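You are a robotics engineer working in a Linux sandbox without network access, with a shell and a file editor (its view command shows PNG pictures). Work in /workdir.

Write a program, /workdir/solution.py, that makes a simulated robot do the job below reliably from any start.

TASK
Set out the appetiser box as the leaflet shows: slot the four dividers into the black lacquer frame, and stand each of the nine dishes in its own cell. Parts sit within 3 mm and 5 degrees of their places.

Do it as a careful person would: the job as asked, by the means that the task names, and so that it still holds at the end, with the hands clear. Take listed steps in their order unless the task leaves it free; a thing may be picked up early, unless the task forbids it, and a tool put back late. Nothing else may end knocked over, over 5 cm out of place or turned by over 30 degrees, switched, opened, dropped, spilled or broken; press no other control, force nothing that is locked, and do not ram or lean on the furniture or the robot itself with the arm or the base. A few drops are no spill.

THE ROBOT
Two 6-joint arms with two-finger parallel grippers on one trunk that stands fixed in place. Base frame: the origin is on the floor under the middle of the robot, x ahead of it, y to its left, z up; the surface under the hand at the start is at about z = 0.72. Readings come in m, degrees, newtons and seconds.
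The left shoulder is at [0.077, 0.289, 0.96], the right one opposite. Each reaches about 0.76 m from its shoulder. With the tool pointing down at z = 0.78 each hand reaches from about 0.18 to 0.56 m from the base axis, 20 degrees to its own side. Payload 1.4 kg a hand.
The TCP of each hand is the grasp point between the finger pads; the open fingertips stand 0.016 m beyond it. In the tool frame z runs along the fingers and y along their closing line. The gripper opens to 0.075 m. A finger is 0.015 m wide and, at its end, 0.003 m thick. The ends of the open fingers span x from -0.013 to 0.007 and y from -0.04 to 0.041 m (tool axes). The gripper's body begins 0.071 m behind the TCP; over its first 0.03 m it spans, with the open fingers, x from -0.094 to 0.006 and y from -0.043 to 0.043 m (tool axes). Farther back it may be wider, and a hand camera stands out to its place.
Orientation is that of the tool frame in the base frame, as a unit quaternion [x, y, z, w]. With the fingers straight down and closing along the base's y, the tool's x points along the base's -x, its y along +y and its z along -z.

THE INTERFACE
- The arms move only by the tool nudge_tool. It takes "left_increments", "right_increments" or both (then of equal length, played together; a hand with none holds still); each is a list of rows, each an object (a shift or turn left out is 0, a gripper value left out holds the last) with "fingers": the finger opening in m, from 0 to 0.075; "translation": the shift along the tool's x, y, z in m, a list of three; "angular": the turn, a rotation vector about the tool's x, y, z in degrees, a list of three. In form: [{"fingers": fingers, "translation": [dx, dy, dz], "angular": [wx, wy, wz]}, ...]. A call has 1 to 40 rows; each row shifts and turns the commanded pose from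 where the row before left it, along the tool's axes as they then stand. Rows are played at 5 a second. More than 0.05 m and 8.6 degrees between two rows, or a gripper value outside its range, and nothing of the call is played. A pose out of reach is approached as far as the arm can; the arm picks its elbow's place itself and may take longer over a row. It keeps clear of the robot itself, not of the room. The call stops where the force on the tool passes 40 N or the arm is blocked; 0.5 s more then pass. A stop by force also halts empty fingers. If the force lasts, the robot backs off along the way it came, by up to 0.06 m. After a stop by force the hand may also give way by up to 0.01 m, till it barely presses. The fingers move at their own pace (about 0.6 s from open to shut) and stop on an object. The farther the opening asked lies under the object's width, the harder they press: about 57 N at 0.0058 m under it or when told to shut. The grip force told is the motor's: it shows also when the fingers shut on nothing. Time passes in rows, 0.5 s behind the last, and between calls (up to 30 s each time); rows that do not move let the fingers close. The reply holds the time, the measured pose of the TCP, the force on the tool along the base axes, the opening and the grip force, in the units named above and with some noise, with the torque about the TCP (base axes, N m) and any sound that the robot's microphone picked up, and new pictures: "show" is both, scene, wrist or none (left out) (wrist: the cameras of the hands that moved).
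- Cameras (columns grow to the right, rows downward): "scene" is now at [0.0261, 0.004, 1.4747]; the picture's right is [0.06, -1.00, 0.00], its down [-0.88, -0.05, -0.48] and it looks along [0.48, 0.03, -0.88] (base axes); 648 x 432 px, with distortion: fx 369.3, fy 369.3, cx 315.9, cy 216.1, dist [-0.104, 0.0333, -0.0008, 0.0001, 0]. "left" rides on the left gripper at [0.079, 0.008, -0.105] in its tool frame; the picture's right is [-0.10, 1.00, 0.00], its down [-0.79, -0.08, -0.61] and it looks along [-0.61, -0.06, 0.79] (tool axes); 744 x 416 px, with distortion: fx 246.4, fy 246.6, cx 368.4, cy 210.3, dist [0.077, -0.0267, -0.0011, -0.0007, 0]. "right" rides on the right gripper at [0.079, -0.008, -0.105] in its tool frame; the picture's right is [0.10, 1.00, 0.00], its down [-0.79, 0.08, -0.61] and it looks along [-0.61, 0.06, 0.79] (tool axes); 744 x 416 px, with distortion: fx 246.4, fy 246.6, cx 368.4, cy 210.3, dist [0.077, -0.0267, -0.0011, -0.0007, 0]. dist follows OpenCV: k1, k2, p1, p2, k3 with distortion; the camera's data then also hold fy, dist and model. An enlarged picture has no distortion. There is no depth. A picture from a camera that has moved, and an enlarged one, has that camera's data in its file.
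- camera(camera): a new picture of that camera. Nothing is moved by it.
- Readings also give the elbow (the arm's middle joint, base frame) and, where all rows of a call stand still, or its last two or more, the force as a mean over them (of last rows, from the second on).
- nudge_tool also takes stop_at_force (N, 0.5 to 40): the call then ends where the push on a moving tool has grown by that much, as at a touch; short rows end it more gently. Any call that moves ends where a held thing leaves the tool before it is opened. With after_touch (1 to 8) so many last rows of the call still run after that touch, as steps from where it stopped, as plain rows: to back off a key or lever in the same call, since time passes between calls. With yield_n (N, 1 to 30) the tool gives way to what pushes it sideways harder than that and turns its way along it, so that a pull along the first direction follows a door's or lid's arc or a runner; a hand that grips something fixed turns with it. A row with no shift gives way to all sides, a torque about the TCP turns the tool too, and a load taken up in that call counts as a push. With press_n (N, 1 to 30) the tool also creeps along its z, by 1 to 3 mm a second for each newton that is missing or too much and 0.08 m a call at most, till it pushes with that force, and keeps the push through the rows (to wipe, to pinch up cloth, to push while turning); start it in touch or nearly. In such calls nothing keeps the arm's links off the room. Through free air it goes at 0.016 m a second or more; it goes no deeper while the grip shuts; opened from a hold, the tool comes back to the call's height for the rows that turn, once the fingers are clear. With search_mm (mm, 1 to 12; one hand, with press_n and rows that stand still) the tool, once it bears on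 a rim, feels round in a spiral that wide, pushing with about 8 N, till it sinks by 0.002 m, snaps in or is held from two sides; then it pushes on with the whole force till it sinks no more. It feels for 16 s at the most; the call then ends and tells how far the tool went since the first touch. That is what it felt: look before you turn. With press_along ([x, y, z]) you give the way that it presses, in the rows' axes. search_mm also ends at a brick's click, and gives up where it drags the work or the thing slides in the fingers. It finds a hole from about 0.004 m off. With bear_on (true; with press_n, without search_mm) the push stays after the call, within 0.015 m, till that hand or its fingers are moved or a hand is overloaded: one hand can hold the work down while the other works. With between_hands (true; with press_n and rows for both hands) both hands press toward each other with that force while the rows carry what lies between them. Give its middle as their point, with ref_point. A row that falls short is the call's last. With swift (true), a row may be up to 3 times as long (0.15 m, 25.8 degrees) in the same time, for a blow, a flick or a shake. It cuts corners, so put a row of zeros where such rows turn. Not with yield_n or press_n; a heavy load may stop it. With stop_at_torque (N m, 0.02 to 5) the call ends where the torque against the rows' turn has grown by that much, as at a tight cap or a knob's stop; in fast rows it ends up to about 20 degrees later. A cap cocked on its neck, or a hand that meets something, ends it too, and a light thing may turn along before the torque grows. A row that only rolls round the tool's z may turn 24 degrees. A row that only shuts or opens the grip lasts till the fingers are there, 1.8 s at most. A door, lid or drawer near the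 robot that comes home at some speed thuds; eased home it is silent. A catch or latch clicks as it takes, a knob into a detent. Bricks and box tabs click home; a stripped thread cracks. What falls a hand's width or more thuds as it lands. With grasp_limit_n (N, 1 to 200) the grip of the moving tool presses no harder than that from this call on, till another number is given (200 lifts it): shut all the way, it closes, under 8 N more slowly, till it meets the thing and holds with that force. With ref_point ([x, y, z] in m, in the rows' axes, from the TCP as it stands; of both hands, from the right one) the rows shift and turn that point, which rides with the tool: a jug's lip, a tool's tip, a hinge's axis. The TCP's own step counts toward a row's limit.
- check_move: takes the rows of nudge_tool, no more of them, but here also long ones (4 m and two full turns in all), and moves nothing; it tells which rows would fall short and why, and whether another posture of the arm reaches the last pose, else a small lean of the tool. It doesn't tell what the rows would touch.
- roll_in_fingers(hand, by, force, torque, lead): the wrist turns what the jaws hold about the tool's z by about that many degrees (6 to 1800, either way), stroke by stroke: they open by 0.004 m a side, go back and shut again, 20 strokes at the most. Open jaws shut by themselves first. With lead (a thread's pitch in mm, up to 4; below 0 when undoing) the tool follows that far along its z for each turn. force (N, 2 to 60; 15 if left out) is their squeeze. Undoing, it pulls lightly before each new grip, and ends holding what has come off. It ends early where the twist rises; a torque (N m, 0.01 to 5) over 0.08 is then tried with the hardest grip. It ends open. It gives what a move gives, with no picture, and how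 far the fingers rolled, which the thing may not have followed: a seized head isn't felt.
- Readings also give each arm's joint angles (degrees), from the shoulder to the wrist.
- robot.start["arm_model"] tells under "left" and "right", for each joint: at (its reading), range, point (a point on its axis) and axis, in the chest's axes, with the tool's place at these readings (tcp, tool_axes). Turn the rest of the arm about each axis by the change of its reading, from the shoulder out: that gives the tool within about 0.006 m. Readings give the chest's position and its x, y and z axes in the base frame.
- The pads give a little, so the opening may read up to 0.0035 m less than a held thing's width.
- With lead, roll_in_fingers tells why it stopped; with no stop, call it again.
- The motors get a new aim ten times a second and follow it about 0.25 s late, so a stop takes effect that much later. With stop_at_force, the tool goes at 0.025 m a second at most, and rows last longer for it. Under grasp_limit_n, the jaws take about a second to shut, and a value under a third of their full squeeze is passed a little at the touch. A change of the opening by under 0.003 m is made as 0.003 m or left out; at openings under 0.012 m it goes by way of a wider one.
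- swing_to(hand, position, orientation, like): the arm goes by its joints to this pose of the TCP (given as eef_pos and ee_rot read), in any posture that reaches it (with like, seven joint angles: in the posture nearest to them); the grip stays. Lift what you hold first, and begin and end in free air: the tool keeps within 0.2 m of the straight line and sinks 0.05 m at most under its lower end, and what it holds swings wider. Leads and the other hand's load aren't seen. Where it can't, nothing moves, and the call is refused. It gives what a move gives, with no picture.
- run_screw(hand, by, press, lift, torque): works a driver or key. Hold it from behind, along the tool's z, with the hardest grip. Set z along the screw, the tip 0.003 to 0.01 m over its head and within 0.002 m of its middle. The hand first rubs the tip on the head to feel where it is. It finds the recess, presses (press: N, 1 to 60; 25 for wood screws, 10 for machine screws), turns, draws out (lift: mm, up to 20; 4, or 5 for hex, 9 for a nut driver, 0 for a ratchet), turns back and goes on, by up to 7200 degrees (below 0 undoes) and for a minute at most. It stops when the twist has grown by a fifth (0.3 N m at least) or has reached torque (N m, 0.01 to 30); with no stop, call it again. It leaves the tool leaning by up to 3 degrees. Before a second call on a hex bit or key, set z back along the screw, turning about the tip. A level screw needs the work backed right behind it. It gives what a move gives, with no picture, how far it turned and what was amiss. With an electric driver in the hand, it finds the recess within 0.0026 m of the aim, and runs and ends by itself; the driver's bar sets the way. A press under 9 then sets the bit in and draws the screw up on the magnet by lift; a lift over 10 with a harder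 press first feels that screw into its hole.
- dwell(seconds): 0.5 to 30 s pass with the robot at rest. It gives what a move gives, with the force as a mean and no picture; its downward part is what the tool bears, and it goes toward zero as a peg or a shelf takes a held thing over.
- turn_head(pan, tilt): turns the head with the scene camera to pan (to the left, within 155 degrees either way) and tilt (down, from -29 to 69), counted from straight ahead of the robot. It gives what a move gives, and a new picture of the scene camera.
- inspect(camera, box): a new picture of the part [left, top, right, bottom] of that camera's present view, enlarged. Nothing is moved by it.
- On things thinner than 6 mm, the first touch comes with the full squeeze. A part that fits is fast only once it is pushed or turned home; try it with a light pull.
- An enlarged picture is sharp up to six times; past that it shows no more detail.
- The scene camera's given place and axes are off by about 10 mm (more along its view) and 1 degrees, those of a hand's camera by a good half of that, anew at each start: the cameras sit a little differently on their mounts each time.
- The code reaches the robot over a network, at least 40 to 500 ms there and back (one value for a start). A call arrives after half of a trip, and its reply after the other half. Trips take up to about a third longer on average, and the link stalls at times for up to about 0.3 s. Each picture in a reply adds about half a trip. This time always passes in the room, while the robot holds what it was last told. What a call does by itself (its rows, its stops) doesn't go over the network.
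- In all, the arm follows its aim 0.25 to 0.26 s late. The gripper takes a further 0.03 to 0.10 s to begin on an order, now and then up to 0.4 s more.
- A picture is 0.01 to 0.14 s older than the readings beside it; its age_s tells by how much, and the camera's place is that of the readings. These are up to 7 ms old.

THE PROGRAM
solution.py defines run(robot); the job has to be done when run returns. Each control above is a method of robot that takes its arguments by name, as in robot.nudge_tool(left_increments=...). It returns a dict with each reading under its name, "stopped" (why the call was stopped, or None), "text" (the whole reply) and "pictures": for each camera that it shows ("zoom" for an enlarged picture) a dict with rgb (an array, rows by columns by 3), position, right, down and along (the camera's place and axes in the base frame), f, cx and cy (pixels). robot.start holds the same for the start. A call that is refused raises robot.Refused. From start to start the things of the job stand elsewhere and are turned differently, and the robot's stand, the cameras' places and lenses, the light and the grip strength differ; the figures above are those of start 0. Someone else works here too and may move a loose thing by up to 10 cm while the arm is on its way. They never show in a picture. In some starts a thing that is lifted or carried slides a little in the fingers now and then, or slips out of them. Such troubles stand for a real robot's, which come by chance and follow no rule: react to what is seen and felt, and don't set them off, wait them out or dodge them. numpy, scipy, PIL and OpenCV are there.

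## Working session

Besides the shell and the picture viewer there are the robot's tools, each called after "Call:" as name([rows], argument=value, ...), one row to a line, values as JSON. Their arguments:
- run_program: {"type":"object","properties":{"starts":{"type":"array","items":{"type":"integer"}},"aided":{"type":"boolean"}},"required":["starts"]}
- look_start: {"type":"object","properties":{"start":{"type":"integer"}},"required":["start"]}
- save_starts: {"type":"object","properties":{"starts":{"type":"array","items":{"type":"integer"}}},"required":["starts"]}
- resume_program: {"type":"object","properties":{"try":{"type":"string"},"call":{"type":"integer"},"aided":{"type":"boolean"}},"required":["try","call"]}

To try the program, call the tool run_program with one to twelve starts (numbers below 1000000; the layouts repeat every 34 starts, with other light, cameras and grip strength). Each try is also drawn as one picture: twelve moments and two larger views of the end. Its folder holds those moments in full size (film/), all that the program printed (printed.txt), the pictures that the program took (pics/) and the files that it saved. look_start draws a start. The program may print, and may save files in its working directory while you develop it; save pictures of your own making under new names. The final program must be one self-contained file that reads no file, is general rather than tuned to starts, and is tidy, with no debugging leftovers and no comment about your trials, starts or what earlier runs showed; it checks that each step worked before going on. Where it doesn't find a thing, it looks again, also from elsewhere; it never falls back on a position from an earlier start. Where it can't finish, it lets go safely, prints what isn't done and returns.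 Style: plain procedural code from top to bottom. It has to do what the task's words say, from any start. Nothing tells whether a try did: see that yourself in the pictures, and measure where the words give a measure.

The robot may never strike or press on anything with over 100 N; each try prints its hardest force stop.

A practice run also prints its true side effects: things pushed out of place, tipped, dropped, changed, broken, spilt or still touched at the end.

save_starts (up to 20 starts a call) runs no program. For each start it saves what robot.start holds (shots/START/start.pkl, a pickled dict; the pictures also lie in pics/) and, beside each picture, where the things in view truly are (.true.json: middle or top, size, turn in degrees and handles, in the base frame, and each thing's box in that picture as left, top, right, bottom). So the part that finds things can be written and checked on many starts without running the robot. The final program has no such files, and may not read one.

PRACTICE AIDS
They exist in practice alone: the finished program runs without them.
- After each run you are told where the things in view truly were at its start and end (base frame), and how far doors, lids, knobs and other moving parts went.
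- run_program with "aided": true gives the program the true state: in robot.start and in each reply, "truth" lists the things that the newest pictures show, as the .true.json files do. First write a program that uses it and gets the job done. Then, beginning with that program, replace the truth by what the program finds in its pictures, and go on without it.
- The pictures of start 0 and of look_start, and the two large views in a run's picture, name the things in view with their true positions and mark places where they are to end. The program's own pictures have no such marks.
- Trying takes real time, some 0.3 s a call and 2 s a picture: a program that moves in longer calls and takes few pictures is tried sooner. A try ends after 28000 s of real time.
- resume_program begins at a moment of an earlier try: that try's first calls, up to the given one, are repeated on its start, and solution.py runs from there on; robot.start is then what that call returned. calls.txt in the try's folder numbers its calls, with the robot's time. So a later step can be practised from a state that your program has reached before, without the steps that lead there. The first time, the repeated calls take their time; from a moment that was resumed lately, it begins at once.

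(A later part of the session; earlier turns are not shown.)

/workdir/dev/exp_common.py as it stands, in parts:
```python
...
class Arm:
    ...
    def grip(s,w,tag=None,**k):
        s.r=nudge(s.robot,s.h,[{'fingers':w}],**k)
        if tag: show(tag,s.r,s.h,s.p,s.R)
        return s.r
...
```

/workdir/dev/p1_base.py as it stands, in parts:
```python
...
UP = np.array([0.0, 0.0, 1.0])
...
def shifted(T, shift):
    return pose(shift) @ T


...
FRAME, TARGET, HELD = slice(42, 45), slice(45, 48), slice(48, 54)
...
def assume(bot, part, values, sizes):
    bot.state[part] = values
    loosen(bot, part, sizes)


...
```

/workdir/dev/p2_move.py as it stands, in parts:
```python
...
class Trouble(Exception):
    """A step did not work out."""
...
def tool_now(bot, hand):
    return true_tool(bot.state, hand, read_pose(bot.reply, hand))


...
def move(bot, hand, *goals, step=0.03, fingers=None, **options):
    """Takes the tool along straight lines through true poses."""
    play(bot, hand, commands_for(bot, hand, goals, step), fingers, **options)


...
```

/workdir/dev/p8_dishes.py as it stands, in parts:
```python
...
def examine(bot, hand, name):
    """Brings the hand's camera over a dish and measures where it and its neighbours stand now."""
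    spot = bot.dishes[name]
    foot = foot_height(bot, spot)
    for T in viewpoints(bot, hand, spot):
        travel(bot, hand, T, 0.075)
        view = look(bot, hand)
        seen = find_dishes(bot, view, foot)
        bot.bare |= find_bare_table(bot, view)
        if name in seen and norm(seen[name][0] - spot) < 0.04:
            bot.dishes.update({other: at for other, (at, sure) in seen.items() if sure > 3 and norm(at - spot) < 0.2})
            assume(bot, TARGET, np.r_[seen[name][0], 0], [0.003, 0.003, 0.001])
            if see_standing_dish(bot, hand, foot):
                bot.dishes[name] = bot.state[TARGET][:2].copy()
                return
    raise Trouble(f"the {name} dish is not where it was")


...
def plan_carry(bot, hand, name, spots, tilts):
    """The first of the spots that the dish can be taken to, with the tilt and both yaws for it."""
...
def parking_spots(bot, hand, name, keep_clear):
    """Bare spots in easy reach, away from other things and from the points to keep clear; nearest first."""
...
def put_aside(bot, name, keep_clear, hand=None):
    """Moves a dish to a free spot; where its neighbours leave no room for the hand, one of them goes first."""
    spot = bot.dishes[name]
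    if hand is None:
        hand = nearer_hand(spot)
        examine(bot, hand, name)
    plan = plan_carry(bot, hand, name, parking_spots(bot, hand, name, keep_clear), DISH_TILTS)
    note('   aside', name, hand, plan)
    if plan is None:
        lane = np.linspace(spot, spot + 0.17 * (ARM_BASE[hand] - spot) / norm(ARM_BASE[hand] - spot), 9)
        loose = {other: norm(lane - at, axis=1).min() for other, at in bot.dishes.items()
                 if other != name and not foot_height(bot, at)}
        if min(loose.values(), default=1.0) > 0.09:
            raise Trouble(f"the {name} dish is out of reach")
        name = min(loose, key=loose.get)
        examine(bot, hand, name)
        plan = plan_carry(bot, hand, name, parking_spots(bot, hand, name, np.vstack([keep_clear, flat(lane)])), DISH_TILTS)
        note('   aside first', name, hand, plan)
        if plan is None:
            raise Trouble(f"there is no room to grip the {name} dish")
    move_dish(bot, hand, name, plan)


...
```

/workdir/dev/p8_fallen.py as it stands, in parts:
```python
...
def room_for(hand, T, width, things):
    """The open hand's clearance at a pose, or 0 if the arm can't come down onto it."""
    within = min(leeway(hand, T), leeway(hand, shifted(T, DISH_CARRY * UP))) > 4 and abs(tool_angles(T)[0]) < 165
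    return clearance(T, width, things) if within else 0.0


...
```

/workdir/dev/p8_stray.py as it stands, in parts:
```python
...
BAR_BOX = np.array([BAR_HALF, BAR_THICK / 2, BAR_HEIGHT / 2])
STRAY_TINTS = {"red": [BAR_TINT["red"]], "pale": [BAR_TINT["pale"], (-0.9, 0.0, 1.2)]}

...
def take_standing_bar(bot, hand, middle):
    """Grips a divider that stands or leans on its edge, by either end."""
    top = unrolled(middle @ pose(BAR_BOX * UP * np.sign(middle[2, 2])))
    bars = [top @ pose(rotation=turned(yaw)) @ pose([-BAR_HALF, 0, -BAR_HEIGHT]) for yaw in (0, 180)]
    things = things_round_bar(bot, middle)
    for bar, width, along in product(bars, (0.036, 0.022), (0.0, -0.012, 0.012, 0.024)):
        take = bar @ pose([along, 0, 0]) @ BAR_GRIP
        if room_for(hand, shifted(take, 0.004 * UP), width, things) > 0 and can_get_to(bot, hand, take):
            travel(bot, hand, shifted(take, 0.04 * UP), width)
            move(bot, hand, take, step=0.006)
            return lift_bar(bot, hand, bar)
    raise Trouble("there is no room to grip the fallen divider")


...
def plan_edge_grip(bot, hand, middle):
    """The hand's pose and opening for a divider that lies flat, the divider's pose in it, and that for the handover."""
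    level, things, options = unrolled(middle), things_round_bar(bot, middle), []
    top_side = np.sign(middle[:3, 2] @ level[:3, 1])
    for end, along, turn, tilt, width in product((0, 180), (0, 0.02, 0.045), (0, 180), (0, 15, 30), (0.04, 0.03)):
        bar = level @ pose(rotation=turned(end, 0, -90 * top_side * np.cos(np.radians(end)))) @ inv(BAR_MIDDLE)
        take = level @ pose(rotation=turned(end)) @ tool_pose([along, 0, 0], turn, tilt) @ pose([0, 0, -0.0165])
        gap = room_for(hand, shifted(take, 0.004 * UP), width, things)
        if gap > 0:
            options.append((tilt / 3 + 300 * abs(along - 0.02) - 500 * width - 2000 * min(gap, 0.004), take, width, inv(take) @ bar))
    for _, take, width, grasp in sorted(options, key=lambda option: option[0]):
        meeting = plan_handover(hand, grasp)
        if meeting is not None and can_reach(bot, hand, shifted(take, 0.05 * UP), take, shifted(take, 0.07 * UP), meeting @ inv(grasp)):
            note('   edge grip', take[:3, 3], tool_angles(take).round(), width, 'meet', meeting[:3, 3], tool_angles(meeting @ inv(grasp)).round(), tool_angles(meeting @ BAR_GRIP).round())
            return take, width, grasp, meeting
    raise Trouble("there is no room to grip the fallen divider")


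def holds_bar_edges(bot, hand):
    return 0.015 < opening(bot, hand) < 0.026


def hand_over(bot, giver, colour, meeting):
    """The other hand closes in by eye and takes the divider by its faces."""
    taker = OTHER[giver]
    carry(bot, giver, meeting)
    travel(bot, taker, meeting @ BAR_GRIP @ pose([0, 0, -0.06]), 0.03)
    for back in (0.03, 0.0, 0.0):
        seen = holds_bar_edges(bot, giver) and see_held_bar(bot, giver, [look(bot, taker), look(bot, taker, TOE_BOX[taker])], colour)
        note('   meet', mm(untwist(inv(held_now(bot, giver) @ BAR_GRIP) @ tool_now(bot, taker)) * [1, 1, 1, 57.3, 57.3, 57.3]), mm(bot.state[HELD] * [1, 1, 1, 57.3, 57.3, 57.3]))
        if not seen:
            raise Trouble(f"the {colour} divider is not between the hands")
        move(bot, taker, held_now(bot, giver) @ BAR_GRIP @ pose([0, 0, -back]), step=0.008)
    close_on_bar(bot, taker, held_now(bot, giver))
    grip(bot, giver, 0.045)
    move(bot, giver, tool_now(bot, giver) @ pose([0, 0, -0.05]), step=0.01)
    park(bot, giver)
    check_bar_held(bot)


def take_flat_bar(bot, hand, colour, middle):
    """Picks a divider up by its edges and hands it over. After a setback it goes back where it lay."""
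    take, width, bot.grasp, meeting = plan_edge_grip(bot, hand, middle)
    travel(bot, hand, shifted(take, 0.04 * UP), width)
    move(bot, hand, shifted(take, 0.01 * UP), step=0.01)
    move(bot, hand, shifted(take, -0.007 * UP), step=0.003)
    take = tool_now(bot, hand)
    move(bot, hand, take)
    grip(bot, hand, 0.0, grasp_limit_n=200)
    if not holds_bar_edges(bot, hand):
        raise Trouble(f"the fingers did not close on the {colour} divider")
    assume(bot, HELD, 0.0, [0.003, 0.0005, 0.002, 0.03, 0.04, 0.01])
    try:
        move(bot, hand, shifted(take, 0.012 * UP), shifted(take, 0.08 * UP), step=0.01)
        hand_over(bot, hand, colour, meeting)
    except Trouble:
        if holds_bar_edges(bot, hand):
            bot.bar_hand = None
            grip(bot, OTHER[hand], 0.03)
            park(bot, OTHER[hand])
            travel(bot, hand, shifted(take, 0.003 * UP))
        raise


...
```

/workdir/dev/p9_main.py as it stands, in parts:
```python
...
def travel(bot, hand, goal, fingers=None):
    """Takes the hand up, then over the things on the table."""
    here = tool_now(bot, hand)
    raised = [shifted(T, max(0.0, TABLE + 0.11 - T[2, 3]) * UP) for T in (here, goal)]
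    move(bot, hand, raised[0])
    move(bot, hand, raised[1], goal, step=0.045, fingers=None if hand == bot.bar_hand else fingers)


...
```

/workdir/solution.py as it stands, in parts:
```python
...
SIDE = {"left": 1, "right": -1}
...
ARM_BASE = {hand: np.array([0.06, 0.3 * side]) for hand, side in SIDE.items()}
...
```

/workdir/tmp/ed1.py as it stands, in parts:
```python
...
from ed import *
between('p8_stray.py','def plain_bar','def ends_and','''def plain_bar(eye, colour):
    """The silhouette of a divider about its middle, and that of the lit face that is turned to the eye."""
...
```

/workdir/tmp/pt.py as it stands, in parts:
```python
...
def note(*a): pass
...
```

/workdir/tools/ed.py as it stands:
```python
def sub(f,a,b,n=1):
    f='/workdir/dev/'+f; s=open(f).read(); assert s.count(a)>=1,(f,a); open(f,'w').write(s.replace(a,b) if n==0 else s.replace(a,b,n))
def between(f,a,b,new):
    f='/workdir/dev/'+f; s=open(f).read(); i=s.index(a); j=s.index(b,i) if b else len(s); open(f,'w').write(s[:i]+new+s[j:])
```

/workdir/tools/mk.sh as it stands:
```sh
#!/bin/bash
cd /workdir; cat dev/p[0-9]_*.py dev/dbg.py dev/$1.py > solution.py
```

View /workdir/tmp/a.png

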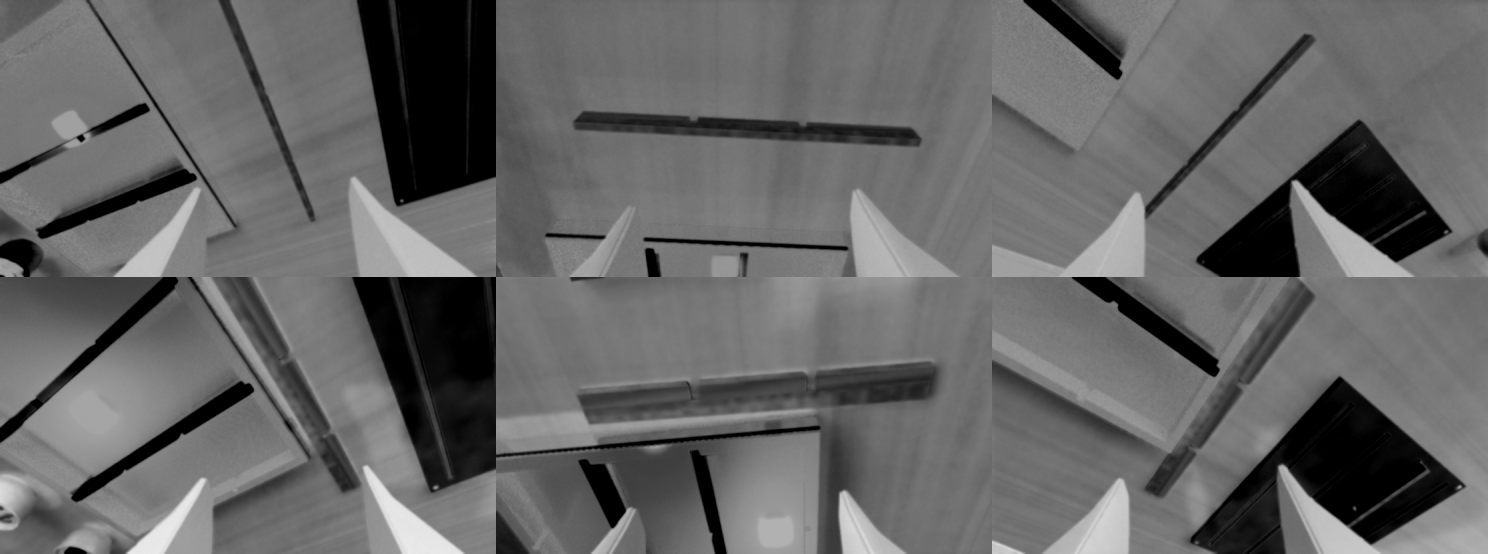

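```bash
cd /workdir && python3 - <<'E'
import sys; sys.path.insert(0,'tools')
from ed import *
sub('p8_stray.py','(-0.9, 0.0, 1.2)','(-3.0, -1.0, 3.8)')
sub('p8_stray.py','(0, 0.02, 0.045), (0, 180)','(0, 0.02, 0.045, 0.07, 0.09), (0, 180)')
between('p8_stray.py','    take, width, bot.grasp, meeting = plan_edge_grip','    try:\n','''    take, width, grasp, meeting = plan_edge_grip(bot, hand, middle)
    travel(bot, hand, shifted(take, 0.04 * UP), width)
    move(bot, hand, shifted(take, 0.01 * UP), step=0.01)
    for depth in (0.006, 0.011, 0.016):
        move(bot, hand, shifted(take, -depth * UP), step=0.003)
        sunk = (take - tool_now(bot, hand))[2, 3]
        note('   sunk', depth, sunk, bot.reply[hand + '_ft_force'])
        if sunk < depth - 0.004:
            break
    take, bot.grasp = shifted(take, -sunk * UP), shifted(grasp, -sunk / 2 * UP)
    assume(bot, HELD, 0.0, [0.005, 0.0005, 0.007, 0.05, 0.05, 0.01])
    move(bot, hand, take)
    grip(bot, hand, 0.0, grasp_limit_n=200)
    if not holds_bar_edges(bot, hand):
        raise Trouble(f"the fingers did not close on the {colour} divider")
''')
E
bash tools/mk.sh e22
```

```text
(no output)
```

Call:
resume_program(try="045_start212", call=364, aided=true)

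```text
start 212: the program ran to its end; ended at 880 s after 186 calls; force stops 0; side effects: none; picture: runs/048_start212/film.png
truly, at the start (base frame, m): lacquer frame middle [0.619, 0.015, 0.735], turned -97.0 degrees; red divider middle [0.54, 0.348, 0.735], turned 0.0 degrees; pale divider middle [0.54, 0.296, 0.735], turned 0.0 degrees; red divider middle [0.54, 0.244, 0.735], turned 0.0 degrees; pale divider middle [0.54, 0.192, 0.735], turned 0.0 degrees; edamame dish middle [0.428, -0.224, 0.742], turned -77.0 degrees; tofu dish middle [0.559, -0.346, 0.742], turned -109.0 degrees; pumpkin dish middle [0.39, -0.046, 0.742], turned -87.0 degrees; black bean dish middle [0.679, -0.183, 0.742], turned 135.0 degrees; radish dish middle [0.456, -0.432, 0.742], turned -44.0 degrees; roe dish middle [0.783, -0.203, 0.742], turned 144.0 degrees; omelette dish middle [0.657, -0.342, 0.742], turned -178.0 degrees; cucumber dish middle [0.358, -0.132, 0.742], turned -113.0 degrees; plum dish middle [0.747, -0.386, 0.742], turned 47.0 degrees
truly, at the end (base frame, m): lacquer frame middle [0.427, -0.032, 0.735], turned -90.0 degrees; red divider middle [0.391, -0.033, 0.739], turned -90.0 degrees; pale divider middle [0.54, 0.296, 0.735], turned 0.0 degrees; red divider middle [0.464, -0.033, 0.739], turned 90.0 degrees; pale divider middle [0.504, 0.098, 0.722], turned -1.0 degrees; edamame dish middle [0.428, -0.224, 0.742], turned -77.0 degrees; tofu dish middle [0.559, -0.346, 0.742], turned -109.0 degrees; pumpkin dish middle [0.52, -0.222, 0.742], turned -114.0 degrees; black bean dish middle [0.679, -0.183, 0.742], turned 135.0 degrees; radish dish middle [0.456, -0.432, 0.742], turned -44.0 degrees; roe dish middle [0.783, -0.203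, 0.742], turned 144.0 degrees; omelette dish middle [0.657, -0.342, 0.742], turned -178.0 degrees; cucumber dish middle [0.383, -0.3, 0.742], turned -142.0 degrees; plum dish middle [0.747, -0.386, 0.742], turned 47.0 degrees
Setback the fingers did not close on the pale divider
Setback the fingers did not close on the pale divider
Setback the fingers did not close on the pale divider
Not done: a pale divider, a pale divider, the edamame dish, the tofu dish, the pumpkin dish, the black bean dish, the radish dish, the roe dish, the omelette dish, the cucumber dish, the plum dish
```

```bash
cd /workdir && grep "^   strip\|^   stray\|^PRINT\|edge grip\|sunk\|meet\|^   bar\|home" runs/048_start212/log.txt | cut -c1-150 | head -40; grep CASE runs/044_start213/log.txt | head -1
```

```text
   strip [0.496 0.102 0.   ] 0.8643851
   stray 0.3037661 [0.5017 0.1128 0.7343] [-0.3265  1.5971 89.0197] True
   stray 0.57274055 [0.5024 0.1119 0.7324] [-0.4069  1.4778 78.503 ] True
   edge grip [0.5019 0.1119 0.7489] [-0.  1.  0.] 0.03 meet [ 0.3  -0.08  0.83] [  0.  -0. -45.] [-4.  4. 45.]
   sunk 0.006 -3.345685342426297e-05 [-1.3, 1.2, 7.5]
PRINT the fingers did not close on the pale divider
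   strip [0.496 0.102 0.   ] 0.8595958
   strip [0.536  0.21   0.0349] 0.38309738
   stray 0.22415332 [0.5053 0.1127 0.7379] [-1.8062 -5.2316 76.3892] True
   stray 0.57188874 [0.5008 0.1114 0.7322] [-0.3901  1.5826 77.4629] True
   edge grip [0.5004 0.1114 0.7487] [-0.  2.  0.] 0.03 meet [ 0.3  -0.08  0.83] [  0.  -0. -45.] [-4.  4. 45.]
   sunk 0.006 -0.01687224720731184 [2.8, 3.5, 29.9]
PRINT the fingers did not close on the pale divider
   strip [0.496 0.102 0.   ] 0.85949624
   strip [0.538  0.21   0.0349] 0.38375303
   stray 0.2607387 [0.5022 0.1121 0.7368] [-1.0032 -2.6653 77.3708] True
   stray 0.48996818 [0.5033 0.1115 0.731 ] [-0.6716  0.6986 79.4783] True
   edge grip [0.5031 0.1115 0.7475] [-1.  1.  0.] 0.03 meet [ 0.3  -0.08  0.83] [  0.  -0. -45.] [-4.  4. 45.]
   sunk 0.006 -0.0011579681617042148 [3.8, 0.3, 11.5]
PRINT the fingers did not close on the pale divider
CASE 71
```

```bash
cd /workdir && python3 - <<'E'
import sys; sys.path.insert(0,'tools')
from ed import *
between('p8_stray.py','        gap = room_for(hand, shifted(take, 0.004 * UP), width, things)\n        if gap > 0:','    for _, take, width, grasp in','''        low, high = (room_for(hand, shifted(take, height * UP), width, things) for height in (0.004, 0.012))
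        if low > 0:
            options.append((tilt / 3 + 100 * abs(along - 0.02) - 1200 * width - 2000 * min(high, 0.014), take, width, inv(take) @ bar))
''')
sub('p8_stray.py','move(bot, hand, shifted(take, 0.01 * UP), step=0.01)','move(bot, hand, shifted(take, 0.006 * UP), step=0.005, stop_at_force=12)')
sub('p8_stray.py','move(bot, hand, take, step=0.006)\n            return lift','move(bot, hand, take, step=0.005, stop_at_force=12)\n            return lift')
E
bash tools/mk.sh e22
```

```text
(no output)
```

Call:
resume_program(try="045_start212", call=364, aided=true)

```text
start 212: the program ran to its end; ended at 819 s after 141 calls; force stops 0; side effects: none; picture: runs/049_start212/film.png
truly, at the start (base frame, m): lacquer frame middle [0.619, 0.015, 0.735], turned -97.0 degrees; red divider middle [0.54, 0.348, 0.735], turned 0.0 degrees; pale divider middle [0.54, 0.296, 0.735], turned 0.0 degrees; red divider middle [0.54, 0.244, 0.735], turned 0.0 degrees; pale divider middle [0.54, 0.192, 0.735], turned 0.0 degrees; edamame dish middle [0.428, -0.224, 0.742], turned -77.0 degrees; tofu dish middle [0.559, -0.346, 0.742], turned -109.0 degrees; pumpkin dish middle [0.39, -0.046, 0.742], turned -87.0 degrees; black bean dish middle [0.679, -0.183, 0.742], turned 135.0 degrees; radish dish middle [0.456, -0.432, 0.742], turned -44.0 degrees; roe dish middle [0.783, -0.203, 0.742], turned 144.0 degrees; omelette dish middle [0.657, -0.342, 0.742], turned -178.0 degrees; cucumber dish middle [0.358, -0.132, 0.742], turned -113.0 degrees; plum dish middle [0.747, -0.386, 0.742], turned 47.0 degrees
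truly, at the end (base frame, m): lacquer frame middle [0.427, -0.032, 0.735], turned -90.0 degrees; red divider middle [0.39, -0.032, 0.739], turned -91.0 degrees; pale divider middle [0.427, 0.005, 0.739], turned 0.0 degrees; red divider middle [0.464, -0.033, 0.739], turned 89.0 degrees; pale divider middle [0.426, -0.07, 0.739], turned -1.0 degrees; edamame dish middle [0.428, -0.224, 0.742], turned -77.0 degrees; tofu dish middle [0.559, -0.346, 0.742], turned -109.0 degrees; pumpkin dish middle [0.52, -0.222, 0.742], turned -114.0 degrees; black bean dish middle [0.679, -0.183, 0.742], turned 135.0 degrees; radish dish middle [0.456, -0.432, 0.742], turned -44.0 degrees; roe dish middle [0.783, -0.203, 0.742], turned 144.0 degrees; omelette dish middle [0.657, -0.342, 0.742], turned -178.0 degrees; cucumber dish middle [0.383, -0.3, 0.742], turned -142.0 degrees; plum dish middle [0.747, -0.386, 0.742], turned 47.0 degrees
done
```

```bash
cd /workdir && grep "^   strip\|^   stray\|^PRINT\|edge grip\|sunk\|meet\|^   bar\|home" runs/049_start212/log.txt | cut -c1-150 | head -40
```

```text
   strip [0.496 0.102 0.   ] 0.8632666
   stray 0.2930829 [0.5031 0.1062 0.7252] [-0.5825  0.6003 14.5661] False
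   stray 0.5761171 [0.5034 0.1116 0.732 ] [-0.388   1.1867 79.9441] True
   edge grip [0.5688 0.1111 0.7492] [-0. 16. -0.] 0.04 meet [ 0.3  -0.08  0.83] [ 11.  11. -46.] [-4.  4. 45.]
   sunk 0.006 0.002725049671098545 [4.2, -2.4, 6.1]
   sunk 0.011 0.0036116211342526183 [2.5, -1.1, 11.3]
   meet [ -0.21   0.72 -64.34   1.78  -0.37  -2.2 ] [ 0.37  0.    3.47 -0.74  1.73  0.01]
   meet [ -0.61   0.24 -28.15   0.71   0.61  -0.44] [ 1.72 -0.04  3.25 -1.21  1.78  0.16]
   meet [-0.1   0.88 -0.56 -0.24  0.07 -0.29] [ 1.83 -0.05  3.28 -1.22  1.81  0.04]
   bar [ 8.62 -3.33 23.27  0.9   8.83 -0.61] held [-2.66  0.04  6.56  0.11  0.81 -0.06] [1, 1, 1] [-0.1, -0.1, 0.8]
   bar [ 1.81 -0.62 11.65 -0.01 10.63  0.37] held [-2.46  0.02  5.95  0.09  0.56 -0.07] [1, 1, 0] [-0.5, -1.6, 0.6]
   bar [ 0.64 -0.28  9.09 -0.08  1.25 -0.26] held [-2.45 -0.    5.89  0.07 -0.05 -0.08] [1, 1, 0] [3.3, 2.2, -0.5]
   home True [0.5 1.3] [-0.1, -0.7, 1.9]
   bar [12.95  0.58 34.24 -0.71  9.29 -0.72] held [-0.76 -0.18 -0.82 -0.28  0.5   0.16] [1, 1, 1] [0.2, 1.0, 1.4]
   bar [ 0.93  0.92 11.24 -0.08 10.79  0.1 ] held [-0.71 -0.22 -1.01 -0.3   0.47  0.17] [1, 1, 0] [2.0, -1.8, -1.1]
   bar [-1.05  0.74 13.36  0.1   0.79 -0.2 ] held [-0.69 -0.24 -1.27 -0.3   0.09  0.18] [1, 1, 0] [-1.5, 3.1, 0.5]
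   home True [1.  1.2] [-2.2, 1.9, 0.5]
```

```bash
cd /workdir && python3 - <<'E'
import sys; sys.path.insert(0,'tools')
from ed import *
sub('p8_stray.py','for back in (0.03, 0.0, 0.0):','for back in (0.03, 0.0, -0.003):')
between('p8_dishes.py','    spot = bot.dishes[name]\n    if hand is None:','    plan = plan_carry(bot, hand, name, parking','''    def effort(hand):
        way = min((norm(at - spot) for at in parking_spots(bot, hand, name, keep_clear)), default=1.0)
        return way + 10 * max(0.0, norm(spot - ARM_BASE[hand]) - 0.44)

    spot = bot.dishes[name]
    if hand is None:
        hand = min(SIDE, key=effort)
        examine(bot, hand, name)
''')
E
cat > tools/final.py <<'E'
import glob,re,ast,sys
s=''.join(open(f).read() for f in sorted(glob.glob('/workdir/dev/p[0-9]_*.py')))
s=''.join(l for l in s.splitlines(True) if not re.match(r'\s*(note|debug|keep_case|keep_views)\(',l))
t=ast.parse(s)
open(sys.argv[1] if len(sys.argv)>1 else '/workdir/solution.py','w').write(s)
names=[n.id for n in ast.walk(t) if isinstance(n,ast.Name) and isinstance(n.ctx,ast.Load)]
for n in t.body:
    ids=[n.name] if isinstance(n,(ast.FunctionDef,ast.ClassDef)) else [x.id for x in ast.walk(n) if isinstance(x,ast.Name) and isinstance(x.ctx,ast.Store)] if isinstance(n,ast.Assign) else [a.asname or a.name for a in n.names] if isinstance(n,(ast.Import,ast.ImportFrom)) else []
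    for i in ids:
        if i not in names and i!='run': print('unused',i)
    if isinstance(n,ast.FunctionDef):
        st={x.id for x in ast.walk(n) if isinstance(x,ast.Name) and isinstance(x.ctx,ast.Store)}|{a.arg for a in n.args.args}; ld={x.id for x in ast.walk(n) if isinstance(x,ast.Name) and isinstance(x.ctx,ast.Load)}
        for i in st-ld-{'_'}: print('unused in',n.name,i)
import builtins
defs={x.id for x in ast.walk(t) if isinstance(x,ast.Name) and isinstance(x.ctx,ast.Store)}|{x.arg for x in ast.walk(t) if isinstance(x,ast.arg)}|{x.name for x in ast.walk(t) if isinstance(x,(ast.FunctionDef,ast.ClassDef,ast.ExceptHandler))}|{a.asname or a.name for x in ast.walk(t) if isinstance(x,(ast.Import,ast.ImportFrom)) for a in x.names}
print('undefined',set(names)-defs-set(dir(builtins)))
L=s.split('\n'); print(len(L),'lines;',sum(len(l)>120 for l in L),'over 120')
E
python3 tools/final.py tmp/final.py; bash tools/mk.sh e12
```

```text
unused in rim_outline eye
unused in close_on_dish tilt
undefined set()
2014 lines; 30 over 120
```

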